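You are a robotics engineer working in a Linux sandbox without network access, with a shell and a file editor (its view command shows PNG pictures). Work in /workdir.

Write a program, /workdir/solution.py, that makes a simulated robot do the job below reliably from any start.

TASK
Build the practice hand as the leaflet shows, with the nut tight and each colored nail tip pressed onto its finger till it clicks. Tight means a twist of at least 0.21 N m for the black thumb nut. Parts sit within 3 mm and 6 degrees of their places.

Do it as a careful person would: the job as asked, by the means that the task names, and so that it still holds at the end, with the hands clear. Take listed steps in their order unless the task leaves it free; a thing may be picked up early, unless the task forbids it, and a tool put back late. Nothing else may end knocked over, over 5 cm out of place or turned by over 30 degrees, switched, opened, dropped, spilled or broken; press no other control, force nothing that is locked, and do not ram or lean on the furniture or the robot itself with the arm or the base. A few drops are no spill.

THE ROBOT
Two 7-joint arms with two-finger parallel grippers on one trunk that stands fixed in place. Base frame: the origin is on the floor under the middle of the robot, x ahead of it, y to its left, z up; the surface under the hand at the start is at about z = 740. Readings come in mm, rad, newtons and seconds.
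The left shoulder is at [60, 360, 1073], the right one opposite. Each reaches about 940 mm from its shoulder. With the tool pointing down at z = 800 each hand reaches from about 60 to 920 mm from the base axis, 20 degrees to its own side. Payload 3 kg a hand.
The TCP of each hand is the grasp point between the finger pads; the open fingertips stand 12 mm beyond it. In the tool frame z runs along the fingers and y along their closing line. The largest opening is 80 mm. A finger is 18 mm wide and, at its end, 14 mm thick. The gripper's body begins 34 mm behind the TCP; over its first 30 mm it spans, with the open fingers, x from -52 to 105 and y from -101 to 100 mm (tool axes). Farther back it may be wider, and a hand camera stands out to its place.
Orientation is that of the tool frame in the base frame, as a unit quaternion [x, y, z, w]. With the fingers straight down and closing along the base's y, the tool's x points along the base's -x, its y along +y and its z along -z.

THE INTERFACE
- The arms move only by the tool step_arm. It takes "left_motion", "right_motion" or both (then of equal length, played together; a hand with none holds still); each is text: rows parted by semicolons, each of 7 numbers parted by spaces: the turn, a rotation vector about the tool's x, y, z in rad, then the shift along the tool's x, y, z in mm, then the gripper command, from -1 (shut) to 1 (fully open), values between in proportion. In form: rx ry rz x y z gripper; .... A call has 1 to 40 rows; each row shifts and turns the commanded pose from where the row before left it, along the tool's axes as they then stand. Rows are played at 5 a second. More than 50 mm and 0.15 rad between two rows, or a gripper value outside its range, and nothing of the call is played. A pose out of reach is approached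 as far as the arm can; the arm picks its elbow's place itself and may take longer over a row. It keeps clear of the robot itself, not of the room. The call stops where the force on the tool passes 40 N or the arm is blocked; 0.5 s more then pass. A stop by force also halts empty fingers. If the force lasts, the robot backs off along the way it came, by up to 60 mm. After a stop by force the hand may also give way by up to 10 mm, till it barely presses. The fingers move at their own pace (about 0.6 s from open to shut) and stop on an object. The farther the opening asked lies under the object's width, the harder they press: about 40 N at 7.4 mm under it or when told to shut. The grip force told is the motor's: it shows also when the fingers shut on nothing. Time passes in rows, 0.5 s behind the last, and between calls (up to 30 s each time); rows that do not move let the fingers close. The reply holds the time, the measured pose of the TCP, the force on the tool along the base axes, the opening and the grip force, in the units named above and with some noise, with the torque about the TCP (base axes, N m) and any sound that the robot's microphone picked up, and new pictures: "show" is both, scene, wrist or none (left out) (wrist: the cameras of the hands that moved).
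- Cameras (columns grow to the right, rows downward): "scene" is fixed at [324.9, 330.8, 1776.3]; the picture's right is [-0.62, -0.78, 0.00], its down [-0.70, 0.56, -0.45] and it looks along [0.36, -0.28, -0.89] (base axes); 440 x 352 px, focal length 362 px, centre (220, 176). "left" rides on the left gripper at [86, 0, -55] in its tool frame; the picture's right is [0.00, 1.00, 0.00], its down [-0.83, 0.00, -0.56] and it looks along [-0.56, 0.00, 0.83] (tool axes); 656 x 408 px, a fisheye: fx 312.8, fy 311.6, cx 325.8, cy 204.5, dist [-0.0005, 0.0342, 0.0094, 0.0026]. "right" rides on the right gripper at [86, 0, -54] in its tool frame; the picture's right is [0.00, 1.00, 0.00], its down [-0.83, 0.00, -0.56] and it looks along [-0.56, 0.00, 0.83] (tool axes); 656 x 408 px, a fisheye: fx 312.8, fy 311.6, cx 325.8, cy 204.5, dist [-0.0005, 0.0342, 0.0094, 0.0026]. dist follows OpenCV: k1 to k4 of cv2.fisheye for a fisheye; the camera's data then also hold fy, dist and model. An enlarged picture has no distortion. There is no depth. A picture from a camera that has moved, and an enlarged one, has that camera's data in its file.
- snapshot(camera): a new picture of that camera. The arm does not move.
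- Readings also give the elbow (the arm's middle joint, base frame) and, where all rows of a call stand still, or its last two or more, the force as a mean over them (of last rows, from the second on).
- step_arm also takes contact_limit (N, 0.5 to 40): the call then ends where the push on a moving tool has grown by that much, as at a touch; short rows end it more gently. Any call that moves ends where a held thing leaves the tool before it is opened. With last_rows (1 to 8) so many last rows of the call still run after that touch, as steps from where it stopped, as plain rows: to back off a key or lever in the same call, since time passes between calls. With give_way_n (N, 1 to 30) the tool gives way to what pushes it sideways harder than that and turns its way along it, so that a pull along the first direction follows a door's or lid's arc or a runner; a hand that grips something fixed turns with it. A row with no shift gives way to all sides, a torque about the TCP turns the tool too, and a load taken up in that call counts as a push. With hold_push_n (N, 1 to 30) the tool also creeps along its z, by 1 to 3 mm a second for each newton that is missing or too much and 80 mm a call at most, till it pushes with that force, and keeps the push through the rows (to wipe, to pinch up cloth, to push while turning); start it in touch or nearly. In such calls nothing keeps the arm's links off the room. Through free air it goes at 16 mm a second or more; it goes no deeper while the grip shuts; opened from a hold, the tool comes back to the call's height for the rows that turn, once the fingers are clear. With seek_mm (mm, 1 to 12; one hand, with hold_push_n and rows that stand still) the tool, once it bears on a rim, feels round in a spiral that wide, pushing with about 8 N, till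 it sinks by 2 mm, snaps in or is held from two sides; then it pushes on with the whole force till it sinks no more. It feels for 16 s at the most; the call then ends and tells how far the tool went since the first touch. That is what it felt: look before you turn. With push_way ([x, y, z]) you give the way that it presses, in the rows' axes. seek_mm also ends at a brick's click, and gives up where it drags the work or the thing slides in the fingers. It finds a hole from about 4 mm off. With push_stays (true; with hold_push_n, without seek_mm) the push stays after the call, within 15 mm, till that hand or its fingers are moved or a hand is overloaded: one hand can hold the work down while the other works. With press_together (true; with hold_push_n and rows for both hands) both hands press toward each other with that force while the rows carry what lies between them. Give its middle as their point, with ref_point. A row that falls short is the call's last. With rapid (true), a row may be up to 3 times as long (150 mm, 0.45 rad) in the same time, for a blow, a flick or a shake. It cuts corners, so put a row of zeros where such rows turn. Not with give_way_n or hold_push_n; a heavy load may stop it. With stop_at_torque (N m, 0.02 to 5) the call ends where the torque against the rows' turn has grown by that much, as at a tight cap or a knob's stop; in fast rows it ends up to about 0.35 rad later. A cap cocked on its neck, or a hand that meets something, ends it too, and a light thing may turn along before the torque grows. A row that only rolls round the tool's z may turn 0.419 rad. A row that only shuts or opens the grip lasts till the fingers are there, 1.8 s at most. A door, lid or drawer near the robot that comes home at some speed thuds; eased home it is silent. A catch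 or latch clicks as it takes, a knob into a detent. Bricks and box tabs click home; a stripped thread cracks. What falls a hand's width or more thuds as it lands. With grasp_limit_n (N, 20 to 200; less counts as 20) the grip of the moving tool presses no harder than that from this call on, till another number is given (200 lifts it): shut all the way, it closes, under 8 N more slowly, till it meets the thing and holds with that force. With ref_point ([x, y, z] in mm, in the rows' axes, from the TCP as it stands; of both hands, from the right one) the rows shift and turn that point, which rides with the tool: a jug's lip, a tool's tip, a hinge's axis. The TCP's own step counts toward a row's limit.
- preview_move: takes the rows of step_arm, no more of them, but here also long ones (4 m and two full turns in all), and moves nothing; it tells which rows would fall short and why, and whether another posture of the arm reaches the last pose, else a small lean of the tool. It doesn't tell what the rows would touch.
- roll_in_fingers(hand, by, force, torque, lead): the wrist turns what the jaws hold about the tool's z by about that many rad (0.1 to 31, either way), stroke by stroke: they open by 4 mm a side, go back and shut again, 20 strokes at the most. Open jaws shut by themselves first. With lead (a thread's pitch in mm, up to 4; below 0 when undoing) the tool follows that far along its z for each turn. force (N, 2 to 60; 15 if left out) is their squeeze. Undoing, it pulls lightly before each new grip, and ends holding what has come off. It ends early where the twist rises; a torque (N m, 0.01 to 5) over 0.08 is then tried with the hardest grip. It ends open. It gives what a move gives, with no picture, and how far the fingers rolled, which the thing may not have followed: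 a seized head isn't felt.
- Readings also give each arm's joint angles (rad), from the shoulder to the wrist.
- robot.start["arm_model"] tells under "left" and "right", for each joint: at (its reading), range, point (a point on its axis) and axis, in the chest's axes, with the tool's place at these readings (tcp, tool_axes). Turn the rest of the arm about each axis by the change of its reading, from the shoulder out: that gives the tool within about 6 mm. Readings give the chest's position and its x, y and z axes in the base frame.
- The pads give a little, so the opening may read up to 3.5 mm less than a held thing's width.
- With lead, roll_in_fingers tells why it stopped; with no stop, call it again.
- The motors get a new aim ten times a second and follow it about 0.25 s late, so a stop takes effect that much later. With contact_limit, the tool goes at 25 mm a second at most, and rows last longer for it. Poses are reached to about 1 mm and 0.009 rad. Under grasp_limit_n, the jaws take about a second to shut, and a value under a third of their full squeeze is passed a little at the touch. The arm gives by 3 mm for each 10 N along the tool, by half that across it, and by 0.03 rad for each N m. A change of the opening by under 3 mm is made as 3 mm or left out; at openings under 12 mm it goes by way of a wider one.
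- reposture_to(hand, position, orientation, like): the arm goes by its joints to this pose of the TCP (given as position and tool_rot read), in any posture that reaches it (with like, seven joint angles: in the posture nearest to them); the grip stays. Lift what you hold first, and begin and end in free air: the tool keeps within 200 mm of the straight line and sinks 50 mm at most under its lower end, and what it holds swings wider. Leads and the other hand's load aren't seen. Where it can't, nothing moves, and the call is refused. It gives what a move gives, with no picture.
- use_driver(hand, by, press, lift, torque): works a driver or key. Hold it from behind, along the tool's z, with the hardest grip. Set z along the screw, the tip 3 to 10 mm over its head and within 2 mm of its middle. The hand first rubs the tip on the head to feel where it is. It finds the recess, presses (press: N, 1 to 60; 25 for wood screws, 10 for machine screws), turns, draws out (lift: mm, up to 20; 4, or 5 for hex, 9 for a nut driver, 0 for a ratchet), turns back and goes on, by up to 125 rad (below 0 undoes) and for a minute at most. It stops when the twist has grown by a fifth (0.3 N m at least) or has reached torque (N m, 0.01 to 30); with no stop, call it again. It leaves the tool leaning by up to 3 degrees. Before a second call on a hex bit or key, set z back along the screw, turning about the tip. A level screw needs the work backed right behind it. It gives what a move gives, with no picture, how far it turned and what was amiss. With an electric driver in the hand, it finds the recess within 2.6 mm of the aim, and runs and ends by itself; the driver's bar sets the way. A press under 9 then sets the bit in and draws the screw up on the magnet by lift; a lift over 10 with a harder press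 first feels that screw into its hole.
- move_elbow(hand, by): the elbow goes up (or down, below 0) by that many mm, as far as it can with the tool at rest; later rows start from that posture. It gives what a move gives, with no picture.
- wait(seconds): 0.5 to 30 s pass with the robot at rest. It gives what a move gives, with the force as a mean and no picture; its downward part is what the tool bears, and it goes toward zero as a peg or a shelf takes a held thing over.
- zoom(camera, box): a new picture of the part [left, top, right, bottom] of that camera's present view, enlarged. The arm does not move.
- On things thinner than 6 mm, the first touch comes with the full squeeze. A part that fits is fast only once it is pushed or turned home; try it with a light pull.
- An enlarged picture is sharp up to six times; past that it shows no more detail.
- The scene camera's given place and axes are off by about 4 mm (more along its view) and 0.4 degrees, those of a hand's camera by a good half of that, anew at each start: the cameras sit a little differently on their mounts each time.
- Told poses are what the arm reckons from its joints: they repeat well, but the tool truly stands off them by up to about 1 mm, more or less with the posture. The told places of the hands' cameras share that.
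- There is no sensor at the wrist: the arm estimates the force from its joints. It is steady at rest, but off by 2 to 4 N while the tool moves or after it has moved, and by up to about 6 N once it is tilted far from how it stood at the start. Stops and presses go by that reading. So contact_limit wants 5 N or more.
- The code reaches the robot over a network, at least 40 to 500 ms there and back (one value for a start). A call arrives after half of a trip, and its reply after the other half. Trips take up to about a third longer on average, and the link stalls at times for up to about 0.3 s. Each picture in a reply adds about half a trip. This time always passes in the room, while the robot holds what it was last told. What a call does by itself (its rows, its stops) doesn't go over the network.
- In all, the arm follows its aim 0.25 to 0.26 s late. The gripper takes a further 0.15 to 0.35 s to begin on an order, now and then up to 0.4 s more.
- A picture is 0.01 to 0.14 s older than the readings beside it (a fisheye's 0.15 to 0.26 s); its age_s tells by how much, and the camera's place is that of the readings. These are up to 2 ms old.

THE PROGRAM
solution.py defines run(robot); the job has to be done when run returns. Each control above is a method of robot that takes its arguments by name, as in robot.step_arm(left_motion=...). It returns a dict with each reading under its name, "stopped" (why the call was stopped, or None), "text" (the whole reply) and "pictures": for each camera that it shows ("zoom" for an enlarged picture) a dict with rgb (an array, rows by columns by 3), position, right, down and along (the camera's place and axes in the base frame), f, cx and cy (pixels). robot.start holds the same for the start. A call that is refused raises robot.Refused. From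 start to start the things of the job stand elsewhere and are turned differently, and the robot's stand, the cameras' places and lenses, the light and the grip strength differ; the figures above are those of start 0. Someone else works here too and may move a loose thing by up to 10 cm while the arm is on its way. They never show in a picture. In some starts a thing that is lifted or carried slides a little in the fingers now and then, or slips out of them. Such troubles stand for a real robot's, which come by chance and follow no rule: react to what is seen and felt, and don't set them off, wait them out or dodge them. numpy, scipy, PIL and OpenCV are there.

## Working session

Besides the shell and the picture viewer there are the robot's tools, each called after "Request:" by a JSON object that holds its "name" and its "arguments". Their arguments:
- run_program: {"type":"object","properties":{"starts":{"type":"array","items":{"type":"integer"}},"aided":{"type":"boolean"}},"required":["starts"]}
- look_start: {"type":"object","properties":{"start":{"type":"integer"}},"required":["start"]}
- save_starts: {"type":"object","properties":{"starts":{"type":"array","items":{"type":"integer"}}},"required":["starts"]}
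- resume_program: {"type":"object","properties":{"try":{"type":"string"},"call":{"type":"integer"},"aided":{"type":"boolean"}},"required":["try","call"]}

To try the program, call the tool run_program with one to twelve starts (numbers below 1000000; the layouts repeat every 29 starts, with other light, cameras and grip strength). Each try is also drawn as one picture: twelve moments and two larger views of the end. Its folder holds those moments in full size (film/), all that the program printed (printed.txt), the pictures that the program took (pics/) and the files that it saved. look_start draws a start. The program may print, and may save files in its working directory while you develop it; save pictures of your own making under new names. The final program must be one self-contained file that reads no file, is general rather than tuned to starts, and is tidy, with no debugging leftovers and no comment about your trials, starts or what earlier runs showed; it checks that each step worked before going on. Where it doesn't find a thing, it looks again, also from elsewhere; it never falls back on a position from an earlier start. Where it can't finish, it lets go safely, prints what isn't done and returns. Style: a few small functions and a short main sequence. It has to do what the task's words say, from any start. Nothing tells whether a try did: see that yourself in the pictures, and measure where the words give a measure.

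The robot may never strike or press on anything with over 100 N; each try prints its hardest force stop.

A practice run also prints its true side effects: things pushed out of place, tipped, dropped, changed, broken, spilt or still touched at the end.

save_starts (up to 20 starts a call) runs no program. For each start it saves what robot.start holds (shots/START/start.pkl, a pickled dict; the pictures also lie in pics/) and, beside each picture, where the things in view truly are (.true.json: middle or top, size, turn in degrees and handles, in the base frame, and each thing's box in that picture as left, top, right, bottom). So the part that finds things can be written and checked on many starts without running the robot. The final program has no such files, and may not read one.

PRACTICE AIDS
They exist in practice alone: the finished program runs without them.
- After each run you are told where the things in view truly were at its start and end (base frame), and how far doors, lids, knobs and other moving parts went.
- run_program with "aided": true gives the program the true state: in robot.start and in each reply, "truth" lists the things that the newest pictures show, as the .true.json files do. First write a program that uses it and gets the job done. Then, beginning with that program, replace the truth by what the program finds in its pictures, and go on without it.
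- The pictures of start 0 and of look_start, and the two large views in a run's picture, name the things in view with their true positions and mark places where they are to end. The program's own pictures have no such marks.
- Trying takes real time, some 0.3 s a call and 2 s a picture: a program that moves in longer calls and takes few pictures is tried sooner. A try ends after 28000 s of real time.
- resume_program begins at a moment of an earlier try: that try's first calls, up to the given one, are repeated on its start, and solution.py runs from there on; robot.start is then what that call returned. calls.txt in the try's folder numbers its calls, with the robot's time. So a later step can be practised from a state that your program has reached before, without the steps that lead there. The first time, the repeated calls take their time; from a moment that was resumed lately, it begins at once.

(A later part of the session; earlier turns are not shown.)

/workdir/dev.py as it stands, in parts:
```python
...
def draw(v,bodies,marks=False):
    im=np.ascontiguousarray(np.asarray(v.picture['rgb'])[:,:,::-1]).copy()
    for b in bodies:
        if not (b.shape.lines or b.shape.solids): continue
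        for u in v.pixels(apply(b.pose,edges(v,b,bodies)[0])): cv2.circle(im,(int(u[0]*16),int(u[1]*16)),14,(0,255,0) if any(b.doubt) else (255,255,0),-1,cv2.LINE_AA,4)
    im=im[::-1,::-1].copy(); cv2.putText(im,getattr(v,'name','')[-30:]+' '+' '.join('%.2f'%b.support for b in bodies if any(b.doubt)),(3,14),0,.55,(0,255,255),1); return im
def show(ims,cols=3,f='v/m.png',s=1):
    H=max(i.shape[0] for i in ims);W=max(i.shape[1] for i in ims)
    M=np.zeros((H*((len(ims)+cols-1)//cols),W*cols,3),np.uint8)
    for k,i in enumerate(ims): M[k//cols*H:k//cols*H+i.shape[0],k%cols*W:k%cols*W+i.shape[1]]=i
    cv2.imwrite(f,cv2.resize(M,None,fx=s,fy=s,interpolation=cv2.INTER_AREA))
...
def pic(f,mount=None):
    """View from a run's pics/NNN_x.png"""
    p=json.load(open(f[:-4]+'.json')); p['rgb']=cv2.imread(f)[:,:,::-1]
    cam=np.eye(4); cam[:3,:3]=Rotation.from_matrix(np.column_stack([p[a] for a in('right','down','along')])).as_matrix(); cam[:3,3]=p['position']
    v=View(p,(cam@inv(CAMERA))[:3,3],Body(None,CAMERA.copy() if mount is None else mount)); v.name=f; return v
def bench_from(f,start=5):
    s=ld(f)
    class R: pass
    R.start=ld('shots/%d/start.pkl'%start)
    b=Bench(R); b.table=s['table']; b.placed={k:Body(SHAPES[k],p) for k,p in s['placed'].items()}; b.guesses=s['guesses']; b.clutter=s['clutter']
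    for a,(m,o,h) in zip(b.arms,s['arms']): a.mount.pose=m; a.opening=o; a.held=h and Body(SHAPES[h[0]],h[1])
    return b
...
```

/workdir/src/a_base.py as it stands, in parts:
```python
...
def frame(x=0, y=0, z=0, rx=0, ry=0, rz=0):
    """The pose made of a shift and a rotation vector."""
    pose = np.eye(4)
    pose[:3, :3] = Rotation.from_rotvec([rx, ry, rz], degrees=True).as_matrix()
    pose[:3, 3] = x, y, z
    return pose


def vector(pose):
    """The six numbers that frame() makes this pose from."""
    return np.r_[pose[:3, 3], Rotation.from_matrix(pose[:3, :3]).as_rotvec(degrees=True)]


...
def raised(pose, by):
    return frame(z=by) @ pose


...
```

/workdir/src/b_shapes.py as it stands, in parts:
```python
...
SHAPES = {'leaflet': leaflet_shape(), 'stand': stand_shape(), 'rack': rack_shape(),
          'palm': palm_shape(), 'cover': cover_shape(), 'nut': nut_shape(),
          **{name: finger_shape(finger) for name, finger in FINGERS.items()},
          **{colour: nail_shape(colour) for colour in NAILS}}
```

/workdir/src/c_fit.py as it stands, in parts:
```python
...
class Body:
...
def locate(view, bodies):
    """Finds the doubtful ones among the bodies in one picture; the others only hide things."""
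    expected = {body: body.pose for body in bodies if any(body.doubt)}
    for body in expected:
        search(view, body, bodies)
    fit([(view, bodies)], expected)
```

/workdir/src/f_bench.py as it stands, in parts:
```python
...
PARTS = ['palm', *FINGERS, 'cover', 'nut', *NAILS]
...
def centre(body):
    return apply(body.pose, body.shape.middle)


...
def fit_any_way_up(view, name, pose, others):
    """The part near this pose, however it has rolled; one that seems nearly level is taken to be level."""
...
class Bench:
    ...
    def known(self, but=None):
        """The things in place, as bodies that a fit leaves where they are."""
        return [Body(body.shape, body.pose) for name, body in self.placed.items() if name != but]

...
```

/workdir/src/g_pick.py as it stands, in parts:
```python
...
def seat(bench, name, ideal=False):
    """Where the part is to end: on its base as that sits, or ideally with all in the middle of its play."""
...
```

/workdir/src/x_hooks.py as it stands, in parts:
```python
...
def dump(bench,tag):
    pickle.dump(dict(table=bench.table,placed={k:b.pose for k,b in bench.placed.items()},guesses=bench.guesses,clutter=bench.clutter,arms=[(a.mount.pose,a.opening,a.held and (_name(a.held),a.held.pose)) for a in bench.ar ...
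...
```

```bash
cd /workdir && cat mz.py; python3 mz.py runs/041_start81 487 531; cat runs/041_start81/printed.txt
```

```text
import cv2,glob,numpy as np,sys
d,a,b=sys.argv[1],int(sys.argv[2]),int(sys.argv[3])
fs=[f for f in sorted(glob.glob('runs/%s/pics/*_zoom.png'%d)) if a<=int(f.split('/')[-1][:3])<=b]
ims=[]
for f in fs:
    im=cv2.imread(f)[::-1,::-1]; im=cv2.resize(im,(320,320)); cv2.putText(im,f[-12:-9],(3,16),0,.6,(0,255,255),2); ims.append(im)
while len(ims)%5: ims.append(np.zeros_like(ims[0]))
cv2.imwrite('v/m.png',np.vstack([np.hstack(ims[i:i+5]) for i in range(0,len(ims),5)])); print(len(fs))
middle: it slipped out of the jaws; looking for it again
cover: it slipped out of the jaws; looking for it again
nut: it has been moved; looking for it again
red: it slipped out of the jaws; looking for it again
teal: it does not go in; looking for it again
orange: it slipped out of the jaws; looking for it again
orange: it does not go in; looking for it again
purple: it slipped out of the jaws; looking for it again
purple: the jaws did not get it; looking for it again
Not done: purple, pink - there is no way to get at it
  File "/workdir/mz.py", line 8, in <module>
    cv2.imwrite('v/m.png',np.vstack([np.hstack(ims[i:i+5]) for i in range(0,len(ims),5)])); print(len(fs))
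                          ~~~~~~~~~^^^^^^^^^^^^^^^^^^^^^^^^^^^^^^^^^^^^^^^^^^^^^^^^^^^^^^
    return _nx.concatenate(arrs, 0, dtype=dtype, casting=casting)
           ~~~~~~~~~~~~~~~^^^^^^^^^^^^^^^^^^^^^^^^^^^^^^^^^^^^^^^
ValueError: need at least one array to concatenate
```

View /workdir/v/m.png

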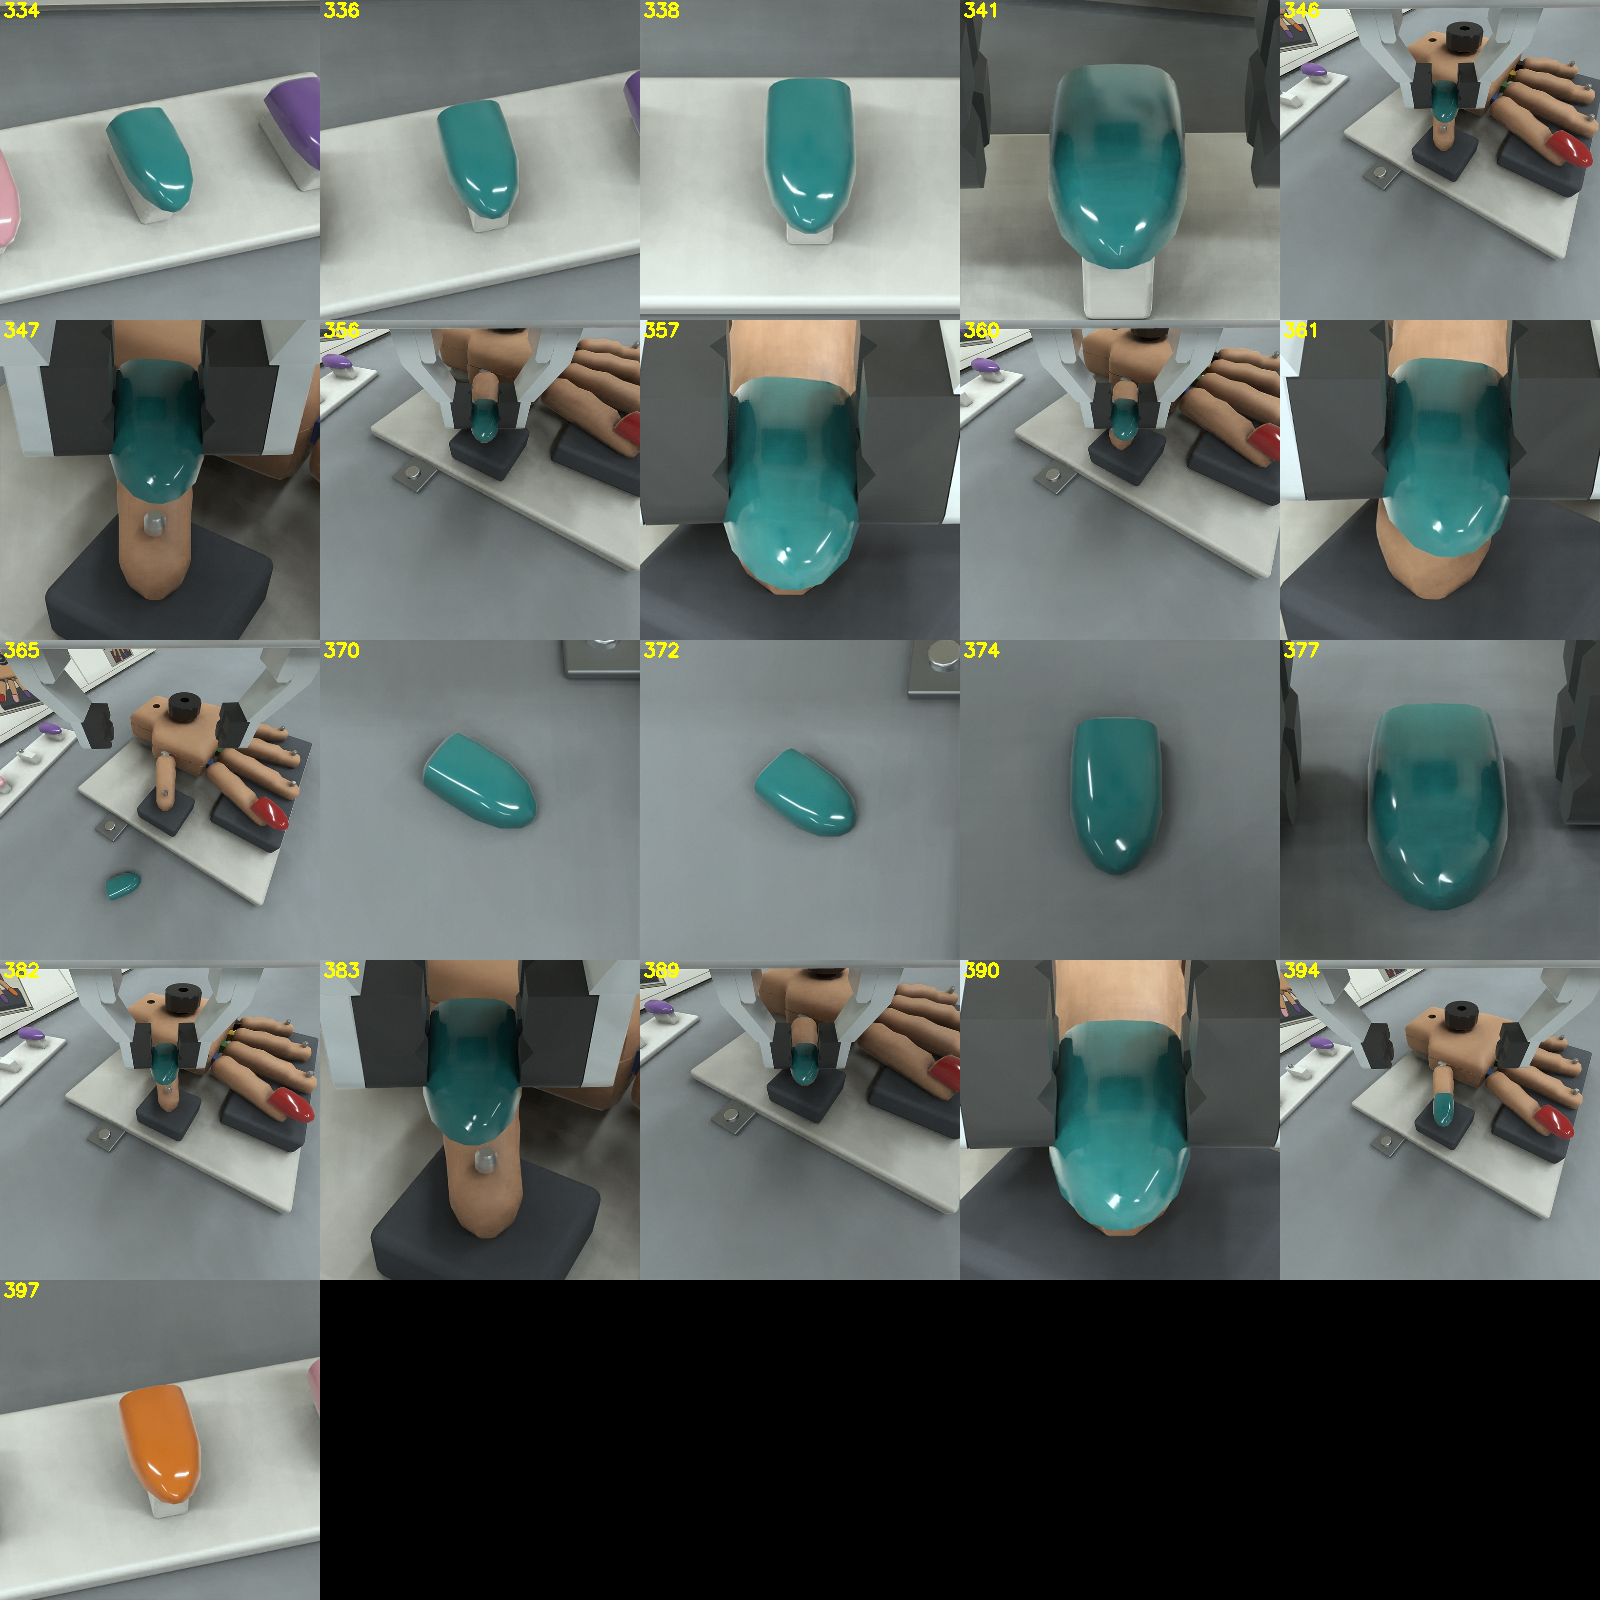

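```bash
cd /workdir && python3 mz.py 041_start81 484 531
```

```text
12
```

View /workdir/v/m.png

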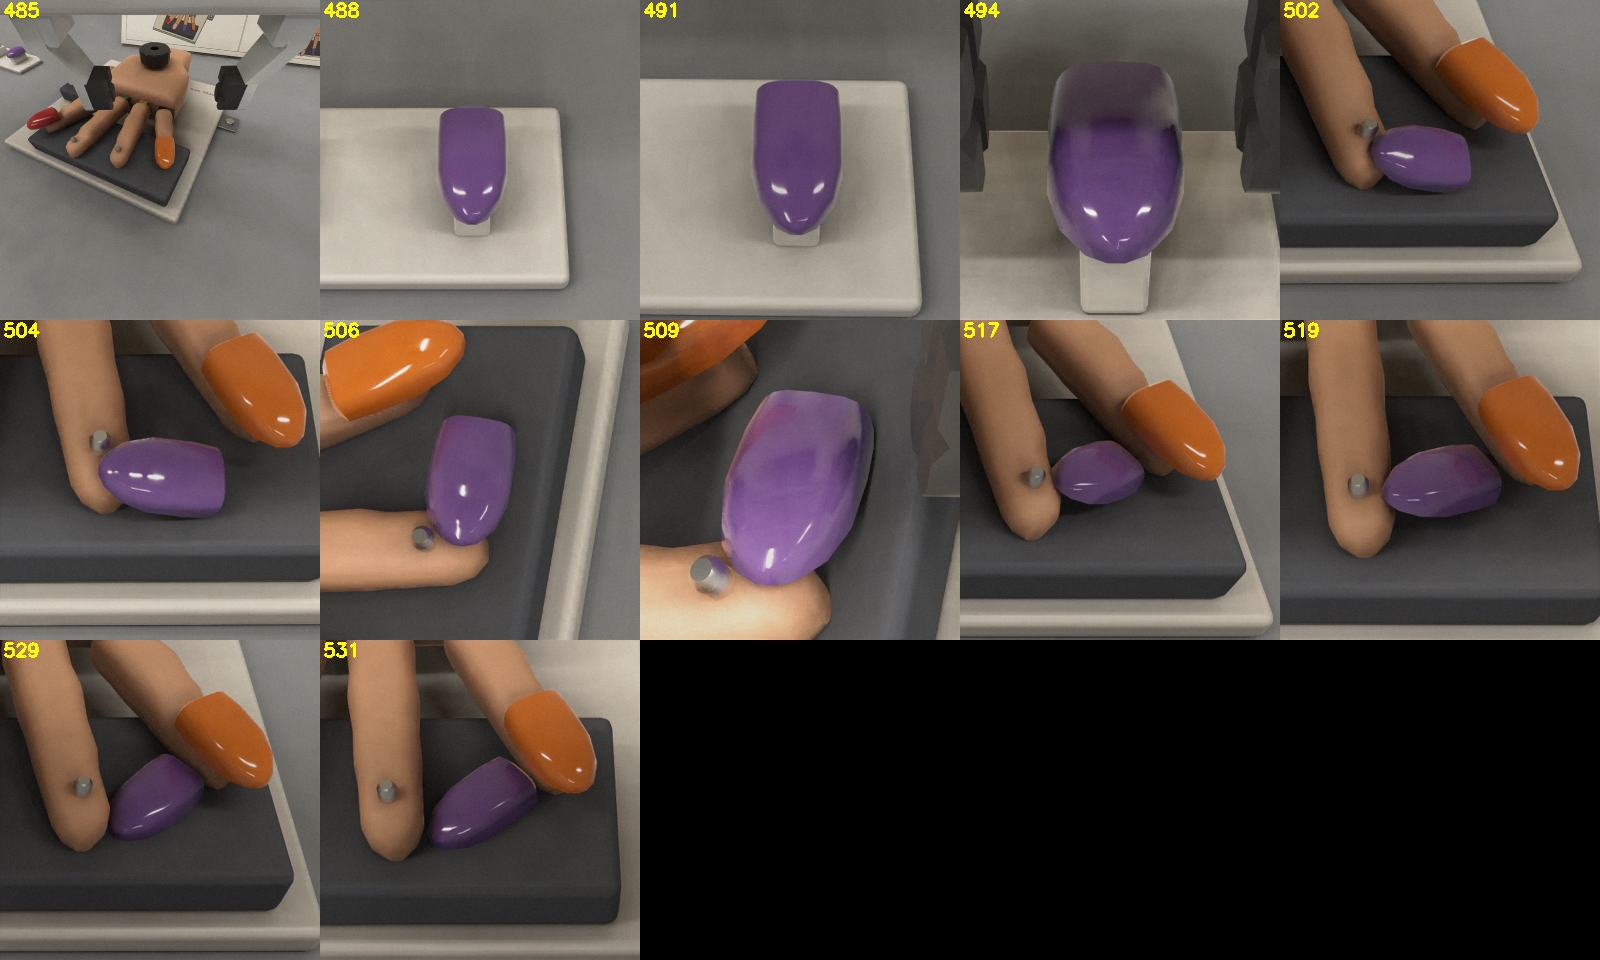

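```bash
cd /workdir && grep -c "does not go in" runs/03[4-9]_*/printed.txt runs/04*/printed.txt | grep -v ':0'; for s in 79 85; do ls runs/041_start$s/pics | grep zoom.png | tr '\n' ' ' | sed 's/_zoom.png//g'; echo; done; cat src/x_hooks.py; cat src/y_full.py; cat src/y_exp2.py
```

```text
runs/036_start62/printed.txt:1
runs/036_start63/printed.txt:1
runs/037_start101/printed.txt:1
runs/037_start104/printed.txt:1
runs/038_start75/printed.txt:1
runs/041_start79/printed.txt:1
runs/041_start81/printed.txt:2
runs/041_start85/printed.txt:1
008 011 015 018 022 027 030 034 049 051 056 061 070 075 080 084 088 094 100 104 110 113 116 122 128 130 134 138 141 145 149 155 159 164 166 169 175 180 185 188 190 194 199 205 209 214 217 220 224 232 237 240 242 245 250 256 267 270 272 275 279 280 288 289 293 296 298 302 306 307 314 315 317 318 323 326 328 331 336 337 347 348 359 362 365 368 372 373 380 381 383 384 389 392 394 397 401 402 409 411 413 414 418 421 423 426 430 431 439 440 444 
007 010 014 017 021 026 029 033 048 053 056 068 071 075 079 085 095 099 103 105 109 114 120 124 128 130 133 141 146 151 154 156 160 166 172 176 179 182 185 191 196 201 204 206 209 218 220 222 225 231 237 241 245 247 251 261 264 267 271 279 283 287 289 292 297 304 315 318 320 323 327 328 336 337 341 344 346 349 353 354 364 365 375 377 379 383 387 388 396 397 399 400 404 407 410 413 421 423 425 428 433 452 454 456 460 464 465 473 474 476 477 481 484 486 489 494 495 503 504 508 511 513 516 521 522 531 532 534 535 539 


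# ======== dev hooks
import sys, pickle, time, traceback
np.set_printoptions(precision=2,suppress=True,linewidth=220)
_LOG=open('log.txt','a'); _N=[0,0]; _TAG=['']
def log(*a): print('[%d]'%_N[1],*a,file=_LOG,flush=True)
def _name(b): return next((k for k,s in SHAPES.items() if s is b.shape),'jaws' if b.shape.lines else 'mount')
_locate=locate
def note(view,bodies,before=None):
    if not hasattr(view,'n'):
        _N[0]+=1; view.n=_N[0]; view.fits=[]; p=view.picture
        cv2.imwrite('v%03d.png'%view.n,np.asarray(p['rgb'])[:,:,::-1])
    view.fits.append([(_name(b),p0,b.pose,b.doubt,b.support,abs(b.shape.lines[0][0,1])*2-19.2 if _name(b)=='jaws' else 0) for b,p0 in zip(bodies,before or [b.pose for b in bodies])])
    pickle.dump(dict(pic={k:v for k,v in view.picture.items() if k!='rgb'},gripper=view.gripper,mount=view.mount.pose,fits=view.fits,tag=_TAG[0]),open('v%03d.pkl'%view.n,'wb'))
_Q=[0]
def locate(view,bodies):
    before=[b.pose for b in bodies]; _locate(view,bodies); note(view,bodies,before)
    if not _Q[0]:
      for b,p0 in zip(bodies,before):
        if any(b.doubt): log('  fit v%d'%view.n,_name(b),'moved',vector(inv(p0)@b.pose),'at',vector(b.pose),'sup %.2f'%b.support)
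_best_fit=best_fit
def best_fit(view,shape,poses,doubt,others):
    _Q[0]=1; b=_best_fit(view,shape,poses,doubt,others); _Q[0]=0
    if b: note(view,[b,*others]); log('  best v%d'%view.n,_name(b),'of',len(poses),'at',vector(b.pose),'sup %.2f'%b.support)
    return b
_TR={}
_TN={'palm':'practice hand palm','cover':'practice hand cover','nut':'black thumb nut','thumb':'practice thumb',**{k:'practice %s finger'%k for k in('index','middle','ring','little')},**{c:c+' nail tip' for c in NAILS}}
def truth(name,pose):
    t=_TR.get(_TN[name])
    if t:
        s=SHAPES[name]; V=np.vstack(s.solids+s.blocks); c=apply(pose,(V.min(0)+V.max(0))/2)
        log('   TRUTH',name,'mine-true',c-t['centre'],'yaw %.1f'%wrap(heading(pose)-t['yaw']-90),'tilt',t['tilt'],'true',t['centre'],t['yaw'],t['foot_top_z'])
class Spy:
    def __init__(s,r): s.r=r; s.start=r.start; s.Refused=r.Refused
    def __getattr__(s,k):
        def f(**kw):
            out=getattr(s.r,k)(**kw); _N[1]+=1
            for t in out.get('truth') or []: _TR[t['name']]=t
            h='left' if 'left_motion' in kw or kw.get('hand')=='left' else 'right'
            if k in('step_arm','roll_in_fingers'):
                extra={a:b for a,b in out.items() if not a.startswith(('left','right','chest','pictures','text','time_s','stopped','stops so','truth'))}
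                opt={a:b for a,b in kw.items() if 'motion' not in a}
                if out['stopped'] or opt or extra or 'sound' in out['text'] or 'heard' in out['text']: log('   ',k,h,opt,'t',out['time_s'],out[h+'_position'],'F',out[h+'_force'],'w',out[h+'_width'],'STOP',out['stopped'],extra)
                s.last=out
            with open('texts.txt','a') as t: print('[%d]'%_N[1],k,{a:str(b)[:60] for a,b in kw.items()},'\n',out.get('text','') if k!='zoom' else '',file=t)
            return out
        return f
def dump(bench,tag):
    pickle.dump(dict(table=bench.table,placed={k:b.pose for k,b in bench.placed.items()},guesses=bench.guesses,clutter=bench.clutter,arms=[(a.mount.pose,a.opening,a.held and (_name(a.held),a.held.pose)) for a in bench.arms]),open('state_%s.pkl'%tag,'wb')); log('STATE',tag)
def restore(bench,f):
    s=pickle.load(open(f,'rb')); bench.table=s['table']; bench.placed={k:Body(SHAPES[k],p) for k,p in s['placed'].items()}; bench.guesses=s['guesses']; bench.clutter=s['clutter']
    for a,(m,o,h) in zip(bench.arms,s['arms']): a.mount.pose=m; a.opening=o; a.held=h and Body(SHAPES[h[0]],h[1])
def resumed(robot,state,start):
    spy=Spy(robot); s0=pickle.load(open('/workdir/shots/%d/start.pkl'%start,'rb')); spy.start={**s0,**{k:v for k,v in robot.start.items() if k not in('pictures','arm_model')}}
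    bench=Bench(spy); restore(bench,'/workdir/runs/'+state); return spy,bench
def save(view,tag):
    _TAG[0]=tag; view.n=_N[0]=_N[0]+1; p=view.picture
    cv2.imwrite('v%03d.png'%view.n,np.asarray(p['rgb'])[:,:,::-1])
    pickle.dump(dict(pic={k:v for k,v in p.items() if k!='rgb'},gripper=view.gripper,mount=view.mount.pose,fits=[[]],tag=tag),open('v%03d.pkl'%view.n,'wb')); view.fits=[]
def tb():
    e=sys.exc_info(); return repr(e[1])[:120]+' @ '+' > '.join('%s:%d'%(f.name,f.lineno) for f in traceback.extract_tb(e[2]))
_run=run
def _end(bench):
    if 'pink' in bench.placed: log('DONE')
def run(robot):
    try: _run(Spy(robot))
    except Exception: log('CRASH',tb()); raise
SEED=3; RANGE=(0,70); CHANCE=lambda n: .35 if n in NAILS else 0
_click_on=click_on; _PEG={}
def click_on(arm):
    n=_name(arm.held)
    if n not in _PEG:
        _PEG[n]=1
        if _RNG[0].random()<.2:
            log('INJECT peg',n)
            _move(arm,raised(arm.pose,_RNG[0].uniform(0,3))@frame(rz=_RNG[0].uniform(-14,14)),step=2)
            arm.opening=arm.read('width')+5; _move(arm,arm.pose,arm.pose,arm.pose)
    return _click_on(arm)
_run2=run
def run(robot):
    bench=Bench(Spy(robot))
    try:
        prepare(bench)
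        for name in PARTS:
            try: insist(build_in,bench,name); dump(bench,name)
            except Failed:
                log('EXC',tb()); print('FAILED',name,tb())
                if name not in NAILS: break
    except Exception: log('CRASH',tb()); raise
    finally: withdraw(bench)
```

```bash
cd /workdir && python3 mz.py 041_start79 300 385
```

```text
25
```

View /workdir/v/m.png

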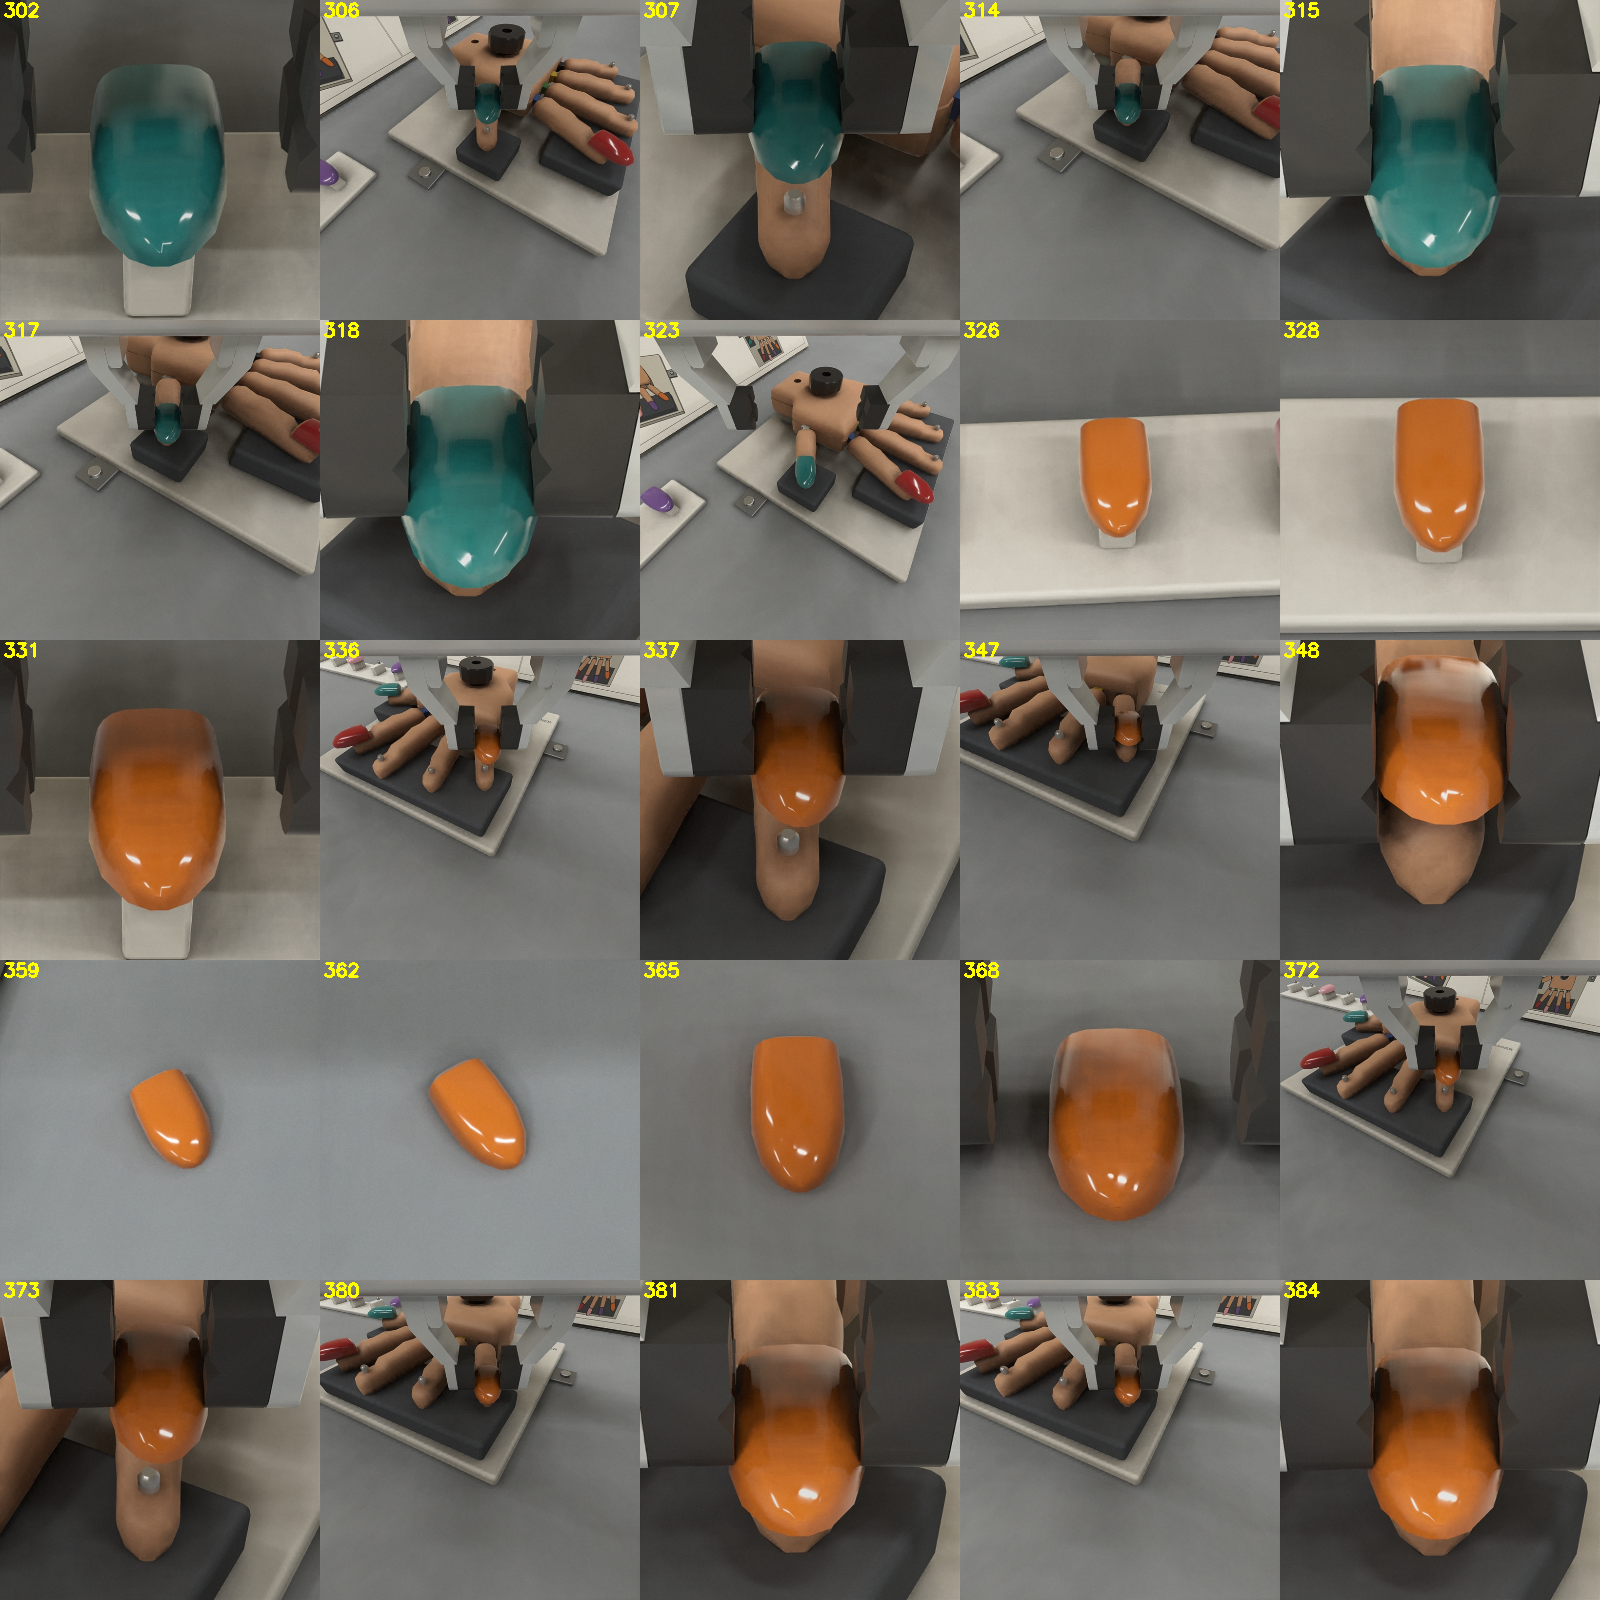

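```bash
cd /workdir && cat dev.py; cat src/y_fault.py; cat t35.py | head -60; cat ed.py; cat lg.sh; ls src; cat runs/041_start81/pics/531_zoom.json; cat runs/041_start81/pics/528_left.json
```

```text
import glob,pickle,json,time,sys,os
for f in sorted(glob.glob('/workdir/src/[a-w]_*.py')): exec(compile(open(f).read(),f,'exec'))
np.set_printoptions(precision=2,suppress=True,linewidth=200)
def log(*a): pass
def truth(*a): pass
def ld(f): return pickle.load(open(f,'rb'))
def mk(f,mount=None):
    p=ld(f); v=View(p,p['pose'][:3,3] if 'pose' in p else p['tcp'],mount or Body(None,CAMERA.copy())); v.name=f; return v
def draw(v,bodies,marks=False):
    im=np.ascontiguousarray(np.asarray(v.picture['rgb'])[:,:,::-1]).copy()
    for b in bodies:
        if not (b.shape.lines or b.shape.solids): continue
        for u in v.pixels(apply(b.pose,edges(v,b,bodies)[0])): cv2.circle(im,(int(u[0]*16),int(u[1]*16)),14,(0,255,0) if any(b.doubt) else (255,255,0),-1,cv2.LINE_AA,4)
    im=im[::-1,::-1].copy(); cv2.putText(im,getattr(v,'name','')[-30:]+' '+' '.join('%.2f'%b.support for b in bodies if any(b.doubt)),(3,14),0,.55,(0,255,255),1); return im
def show(ims,cols=3,f='v/m.png',s=1):
    H=max(i.shape[0] for i in ims);W=max(i.shape[1] for i in ims)
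    M=np.zeros((H*((len(ims)+cols-1)//cols),W*cols,3),np.uint8)
    for k,i in enumerate(ims): M[k//cols*H:k//cols*H+i.shape[0],k%cols*W:k%cols*W+i.shape[1]]=i
    cv2.imwrite(f,cv2.resize(M,None,fx=s,fy=s,interpolation=cv2.INTER_AREA))
TN={'palm':'practice hand palm','cover':'practice hand cover','nut':'black thumb nut','thumb':'practice thumb',**{k:'practice %s finger'%k for k in('index','middle','ring','little')},**{c:c+' nail tip' for c in NAILS}}
def true_pose(T,n):
    t=T[TN[n]]; c=t['centre']; yaw=t['yaw']+90; s=SHAPES[n]; V=np.vstack(s.solids+s.blocks); m=(V.min(0)+V.max(0))/2
    return frame(c[0],c[1],758 if n in NAILS else 740,rz=yaw)@frame(-m[0],-m[1])
def jawmount(d,s):
    v=mk(d+'/jawz_%s.pkl'%s); b=Body(jaws_shape(v.picture['width']),v.gripper.copy(),(3,3,3,.01,.01,.01)); locate(v,[b]); return Body(None,inv(b.pose)@v.gripper@CAMERA)
def pic(f,mount=None):
    """View from a run's pics/NNN_x.png"""
    p=json.load(open(f[:-4]+'.json')); p['rgb']=cv2.imread(f)[:,:,::-1]
    cam=np.eye(4); cam[:3,:3]=Rotation.from_matrix(np.column_stack([p[a] for a in('right','down','along')])).as_matrix(); cam[:3,3]=p['position']
    v=View(p,(cam@inv(CAMERA))[:3,3],Body(None,CAMERA.copy() if mount is None else mount)); v.name=f; return v
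def bench_from(f,start=5):
    s=ld(f)
    class R: pass
    R.start=ld('shots/%d/start.pkl'%start)
    b=Bench(R); b.table=s['table']; b.placed={k:Body(SHAPES[k],p) for k,p in s['placed'].items()}; b.guesses=s['guesses']; b.clutter=s['clutter']
    for a,(m,o,h) in zip(b.arms,s['arms']): a.mount.pose=m; a.opening=o; a.held=h and Body(SHAPES[h[0]],h[1])
    return b
def vload(d,n,k=-1,before=False):
    s=ld('%s/v%03d.pkl'%(d,n)); p=dict(s['pic']); p['rgb']=cv2.imread('%s/v%03d.png'%(d,n))[:,:,::-1]
    v=View(p,s['gripper'][:3,3],Body(Shape(),s['mount'])); v.name='%s v%d %s'%(d[-12:],n,s['tag'])
    bs=[]
    for nm,p0,p1,db,sup,op in s['fits'][k]:
        b=Body(jaws_shape(op) if nm=='jaws' else SHAPES[nm],p0 if before else p1,db,sup); b.name=nm; bs.append(b)
    return v,bs
# dev only: lets parts fall on purpose, to practise the recovery
_line_up=line_up; _RNG=[None]; _CUT=[None]; _LEFT={}; _move=Arm.move
def line_up(bench,arm,name):
    if _RNG[0] is None:
        _RNG[0]=np.random.default_rng(SEED+int(abs(arm.robot.start['left_position'][0]+arm.robot.start['right_position'][1])*10))
        _LEFT.update({n:int(_RNG[0].random()<CHANCE(n)) for n in PARTS})
    if _LEFT.get(name,0)>0: _LEFT[name]-=1; _CUT[0]=(name,_RNG[0].uniform(*RANGE))
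    try: return _line_up(bench,arm,name)
    finally: _CUT[0]=None
def _cut_move(arm,*poses,**kw):
    if _CUT[0] and arm.held and len(poses)>4:
        (name,far),_CUT[0]=_CUT[0],None
        fine=[poses[0]]+list(arm.path(poses[0],[arm.stop(p) for p in poses[1:]],4))
        ok=[k for k,p in enumerate(fine) if norm((p-fine[-1])[:2,3])>far]
        if ok:
            n=max(k for k,p in enumerate(poses) if k==0 or norm((p-fine[-1])[:2,3])>far)
            _move(arm,*poses[:n+1],fine[ok[-1]],**kw); log('INJECT',name,'far %.0f'%far,vector(arm.pose@arm.held.pose))
            arm.opening=min(80,arm.read('width')+25); _move(arm,*fine[ok[-1]+1:ok[-1]+5],step=4)
    return _move(arm,*poses,**kw)
Arm.move=_cut_move
from dev import *
for n in (341,346,347,356,357,360,361,365,377,382,383,389,390,394):
    f='runs/038_start76/pics/%03d_zoom.png'%n; v=pic(f); j=json.load(open(f[:-4]+'.json'))
    print(n,vector(v.gripper),{k:x for k,x in j.items() if k not in('position','right','down','along','f','cx','cy')})
def sub(f,a,b):
    s=open(f).read(); assert s.count(a)==1,(f,a,s.count(a)); open(f,'w').write(s.replace(a,b))
def between(f,a,b,new):
    s=open(f).read(); i=s.index(a); j=s.index(b,i); open(f,'w').write(s[:i]+new+s[j:])
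A,B,C,D,E,F,G,H=['src/%s.py'%n for n in 'a_base b_shapes c_fit d_spot e_arm f_bench g_pick h_build'.split()]
#!/bin/bash
# lg.sh run [from]: compact log
sed -e 's/stopped in row \([0-9]*\) ([a-z]* hand): /r\1 /' -e 's/; the commanded pose.*//' -e 's/the force on the tool changed by as much as was asked/contact/' -e 's/(the readings are from after the stop)//' -e 's/  */ /g' -e "s/{'contact_limit': \([0-9]*\)}/cl\1/" -e 's/step_arm //' runs/$1/log.txt | tail -n +${2:-1} | cut -c1-220
a_base.py
b_shapes.py
c_fit.py
d_spot.py
e_arm.py
f_bench.py
g_pick.py
h_build.py
i_main.py
x_hooks.py
y_exp.py
y_exp2.py
y_fault.py
y_full.py
y_rack.py
{"position": [439.9, 53.7, 943.4], "right": [-0.0005, 1.0, 0.0013], "down": [0.828, -0.0003, 0.5608], "along": [0.5608, 0.0014, -0.828], "f": 1976.2, "cx": 199.9, "cy": 134.0, "age_s": 0.171}{"position": [440.5, 129.0, 944.3], "right": [-0.0012, 1.0, 0.0005], "down": [0.8278, 0.0008, 0.5611], "along": [0.5611, 0.0011, -0.8278], "f": 312.8, "cx": 325.8, "cy": 204.5, "fy": 311.6, "dist": [-0.0005, 0.0342, 0.0094, 0.0026], "model": "fisheye", "age_s": 0.171}
```

```bash
cd /workdir && for d in runs/037_start*; do echo == $d; cat $d/printed.txt; grep -h INJECT $d/log.txt; done 2>/dev/null | head -120; nproc
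```

```text
== runs/037_start100
red: it slipped out of the jaws; looking for it again
purple: it slipped out of the jaws; looking for it again
pink: it slipped out of the jaws; looking for it again
[225] INJECT peg red
[333] INJECT peg purple
[375] INJECT pink far 59 [519.08  87.23 802.26   0.04  -0.79  -6.08]
== runs/037_start101
red: it slipped out of the jaws; looking for it again
teal: it slipped out of the jaws; looking for it again
orange: it does not go in; looking for it again
purple: it slipped out of the jaws; looking for it again
pink: it slipped out of the jaws; looking for it again
pink: it slipped out of the jaws; looking for it again
[230] INJECT red far 61 [523.73 109.54 800.51   0.12  -0.23 -20.39]
[271] INJECT teal far 69 [660.97 216.63 787.31  -0.    -0.   -36.62]
[379] INJECT purple far 59 [520.83  38.06 798.28  -0.46  -0.     7.11]
[421] INJECT pink far 47 [532.16 104.25 799.4   -0.46  -0.57  -7.11]
== runs/037_start102
thumb: it has been moved; looking for it again
orange: it slipped out of the jaws; looking for it again
pink: it slipped out of the jaws; looking for it again
[368] INJECT orange far 31 [571.21 -84.84 803.22  -0.35  -0.92  24.6 ]
[473] INJECT pink far 36 [537.56 -15.07 802.29   0.11  -0.46  -5.73]
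== runs/037_start103
purple: it slipped out of the jaws; looking for it again
[330] INJECT purple far 63 [518.26 -61.27 801.39  -0.17   0.48   9.87]
== runs/037_start104
teal: it slipped out of the jaws; looking for it again
teal: it does not go in; looking for it again
purple: it slipped out of the jaws; looking for it again
pink: it slipped out of the jaws; looking for it again
pink: the jaws did not get it; looking for it again
[264] INJECT teal far 46 [613.25 141.97 796.57   0.47  -0.   -46.52]
[387] INJECT purple far 69 [461.84  -5.74 801.99  -0.11  -0.     8.26]
[436] INJECT pink far 29 [493.85  35.67 802.8   -0.34  -0.92  -6.54]
== runs/037_start105
little: it has been moved; looking for it again
red: it slipped out of the jaws; looking for it again
[284] INJECT peg red
== runs/037_start106
nut: it has been moved; looking for it again
red: it slipped out of the jaws; looking for it again
teal: it slipped out of the jaws; looking for it again
pink: it slipped out of the jaws; looking for it again
[238] INJECT peg red
[291] INJECT peg teal
[394] INJECT pink far 49 [524.52 -14.04 804.05  -0.23  -0.23  -5.16]
== runs/037_start107
orange: it slipped out of the jaws; looking for it again
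[336] INJECT peg orange
== runs/037_start108
teal: it slipped out of the jaws; looking for it again
[263] INJECT teal far 67 [663.78 163.7  787.93  -0.12  -0.12 -31.1 ]
== runs/037_start109
red: it slipped out of the jaws; looking for it again
teal: it slipped out of the jaws; looking for it again
orange: it slipped out of the jaws; looking for it again
pink: it slipped out of the jaws; looking for it again
pink: it slipped out of the jaws; looking for it again
[225] INJECT red far 18 [566.95 109.6  804.84  -0.69  -0.12 -20.04]
[273] INJECT peg teal
[320] INJECT orange far 61 [539.03  14.41 799.18   0.12  -1.27  23.18]
[402] INJECT pink far 45 [530.5   83.61 800.71  -0.11  -0.34  -5.04]
[424] INJECT peg pink
2
```

```bash
cd /workdir && ls runs/040_start22/*.pkl | grep state; cat > t36.py <<'E'
from dev import *
def scene(done=('red','teal','orange'),stud=(691,110)):
    b=bench_from('runs/040_start22/state_nut.pkl')
    b.table=740; b.placed['stand'].pose=frame(*stud,762); b.placed['leaflet'].pose=frame(stud[0]+190,stud[1]-60,740)
    b.placed['rack'].pose=frame(692,442,740)
    for n in PARTS[:8]+list(done): b.placed[n]=Body(SHAPES[n],seat(b,n,True))
    b.clutter=np.zeros((0,3)); b.guesses={n:[] for n in PARTS}
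    return b
def shift_to(b,v):
    # put the assembly where the picture has it
    f=Body(SHAPES['little'],b.placed['little'].pose,(3,3,3,.01,.01,1))
    fs=[Body(SHAPES[n],b.placed[n].pose,(3,3,1,.01,.01,1)) for n in ('ring','little','orange')]
    for f in fs: locate(v,[f]+[k for k in b.known() if k.shape is not f.shape])
    return fs
if __name__=='__main__':
    b=scene(); ims=[]; out={}
    for n,g in ((502,frame(577,75,772,rz=-90)),(504,frame(577,75,772,rz=-90)),(517,frame(583,68,768,rz=-70)),(519,frame(583,68,768,rz=-70)),(529,frame(590,66,766.5,rz=-47)),(531,frame(590,66,766.5,rz=-47))):
        v=pic('runs/041_start81/pics/%d_zoom.png'%n)
        hid=[Body(k.shape,raised(k.pose,-3)) for k in b.known()]
        p=fit_any_way_up(v,'purple',g,hid); print(n,vector(p.pose),centre(p),p.support); out[n]=p.pose
        ims.append(draw(v,[p,*b.known()]))
    show(ims); pickle.dump(out,open('t36.pkl','wb'))
E
python3 t36.py
```

```text
runs/040_start22/state_cal.pkl
runs/040_start22/state_cover.pkl
runs/040_start22/state_index.pkl
runs/040_start22/state_little.pkl
runs/040_start22/state_middle.pkl
runs/040_start22/state_nut.pkl
runs/040_start22/state_orange.pkl
runs/040_start22/state_palm.pkl
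runs/040_start22/state_pink.pkl
runs/040_start22/state_purple.pkl
runs/040_start22/state_red.pkl
runs/040_start22/state_ring.pkl
runs/040_start22/state_teal.pkl
runs/040_start22/state_thumb.pkl
502 [570.7   73.75 778.47  12.19 -17.33 -86.66] [569.26  80.4  781.67] 0.7664670658682635
504 [575.5   68.34 770.76  16.04   0.28 -92.89] [575.11  74.04 775.66] 0.8795180722891566
517 [586.18  69.81 770.34  -0.03   0.06 -64.92] [583.45  75.68 774.17] 0.8347826086956521
519 [588.17  68.14 767.16  12.91  22.89 -55.95] [585.83  71.67 773.38] 1.0
529 [589.17  64.84 764.     0.     0.   -47.42] [584.79  69.61 767.83] 0.9781021897810219
531 [588.79  64.55 764.58   0.     0.   -47.19] [584.4   69.3  768.41] 0.9938271604938271
```

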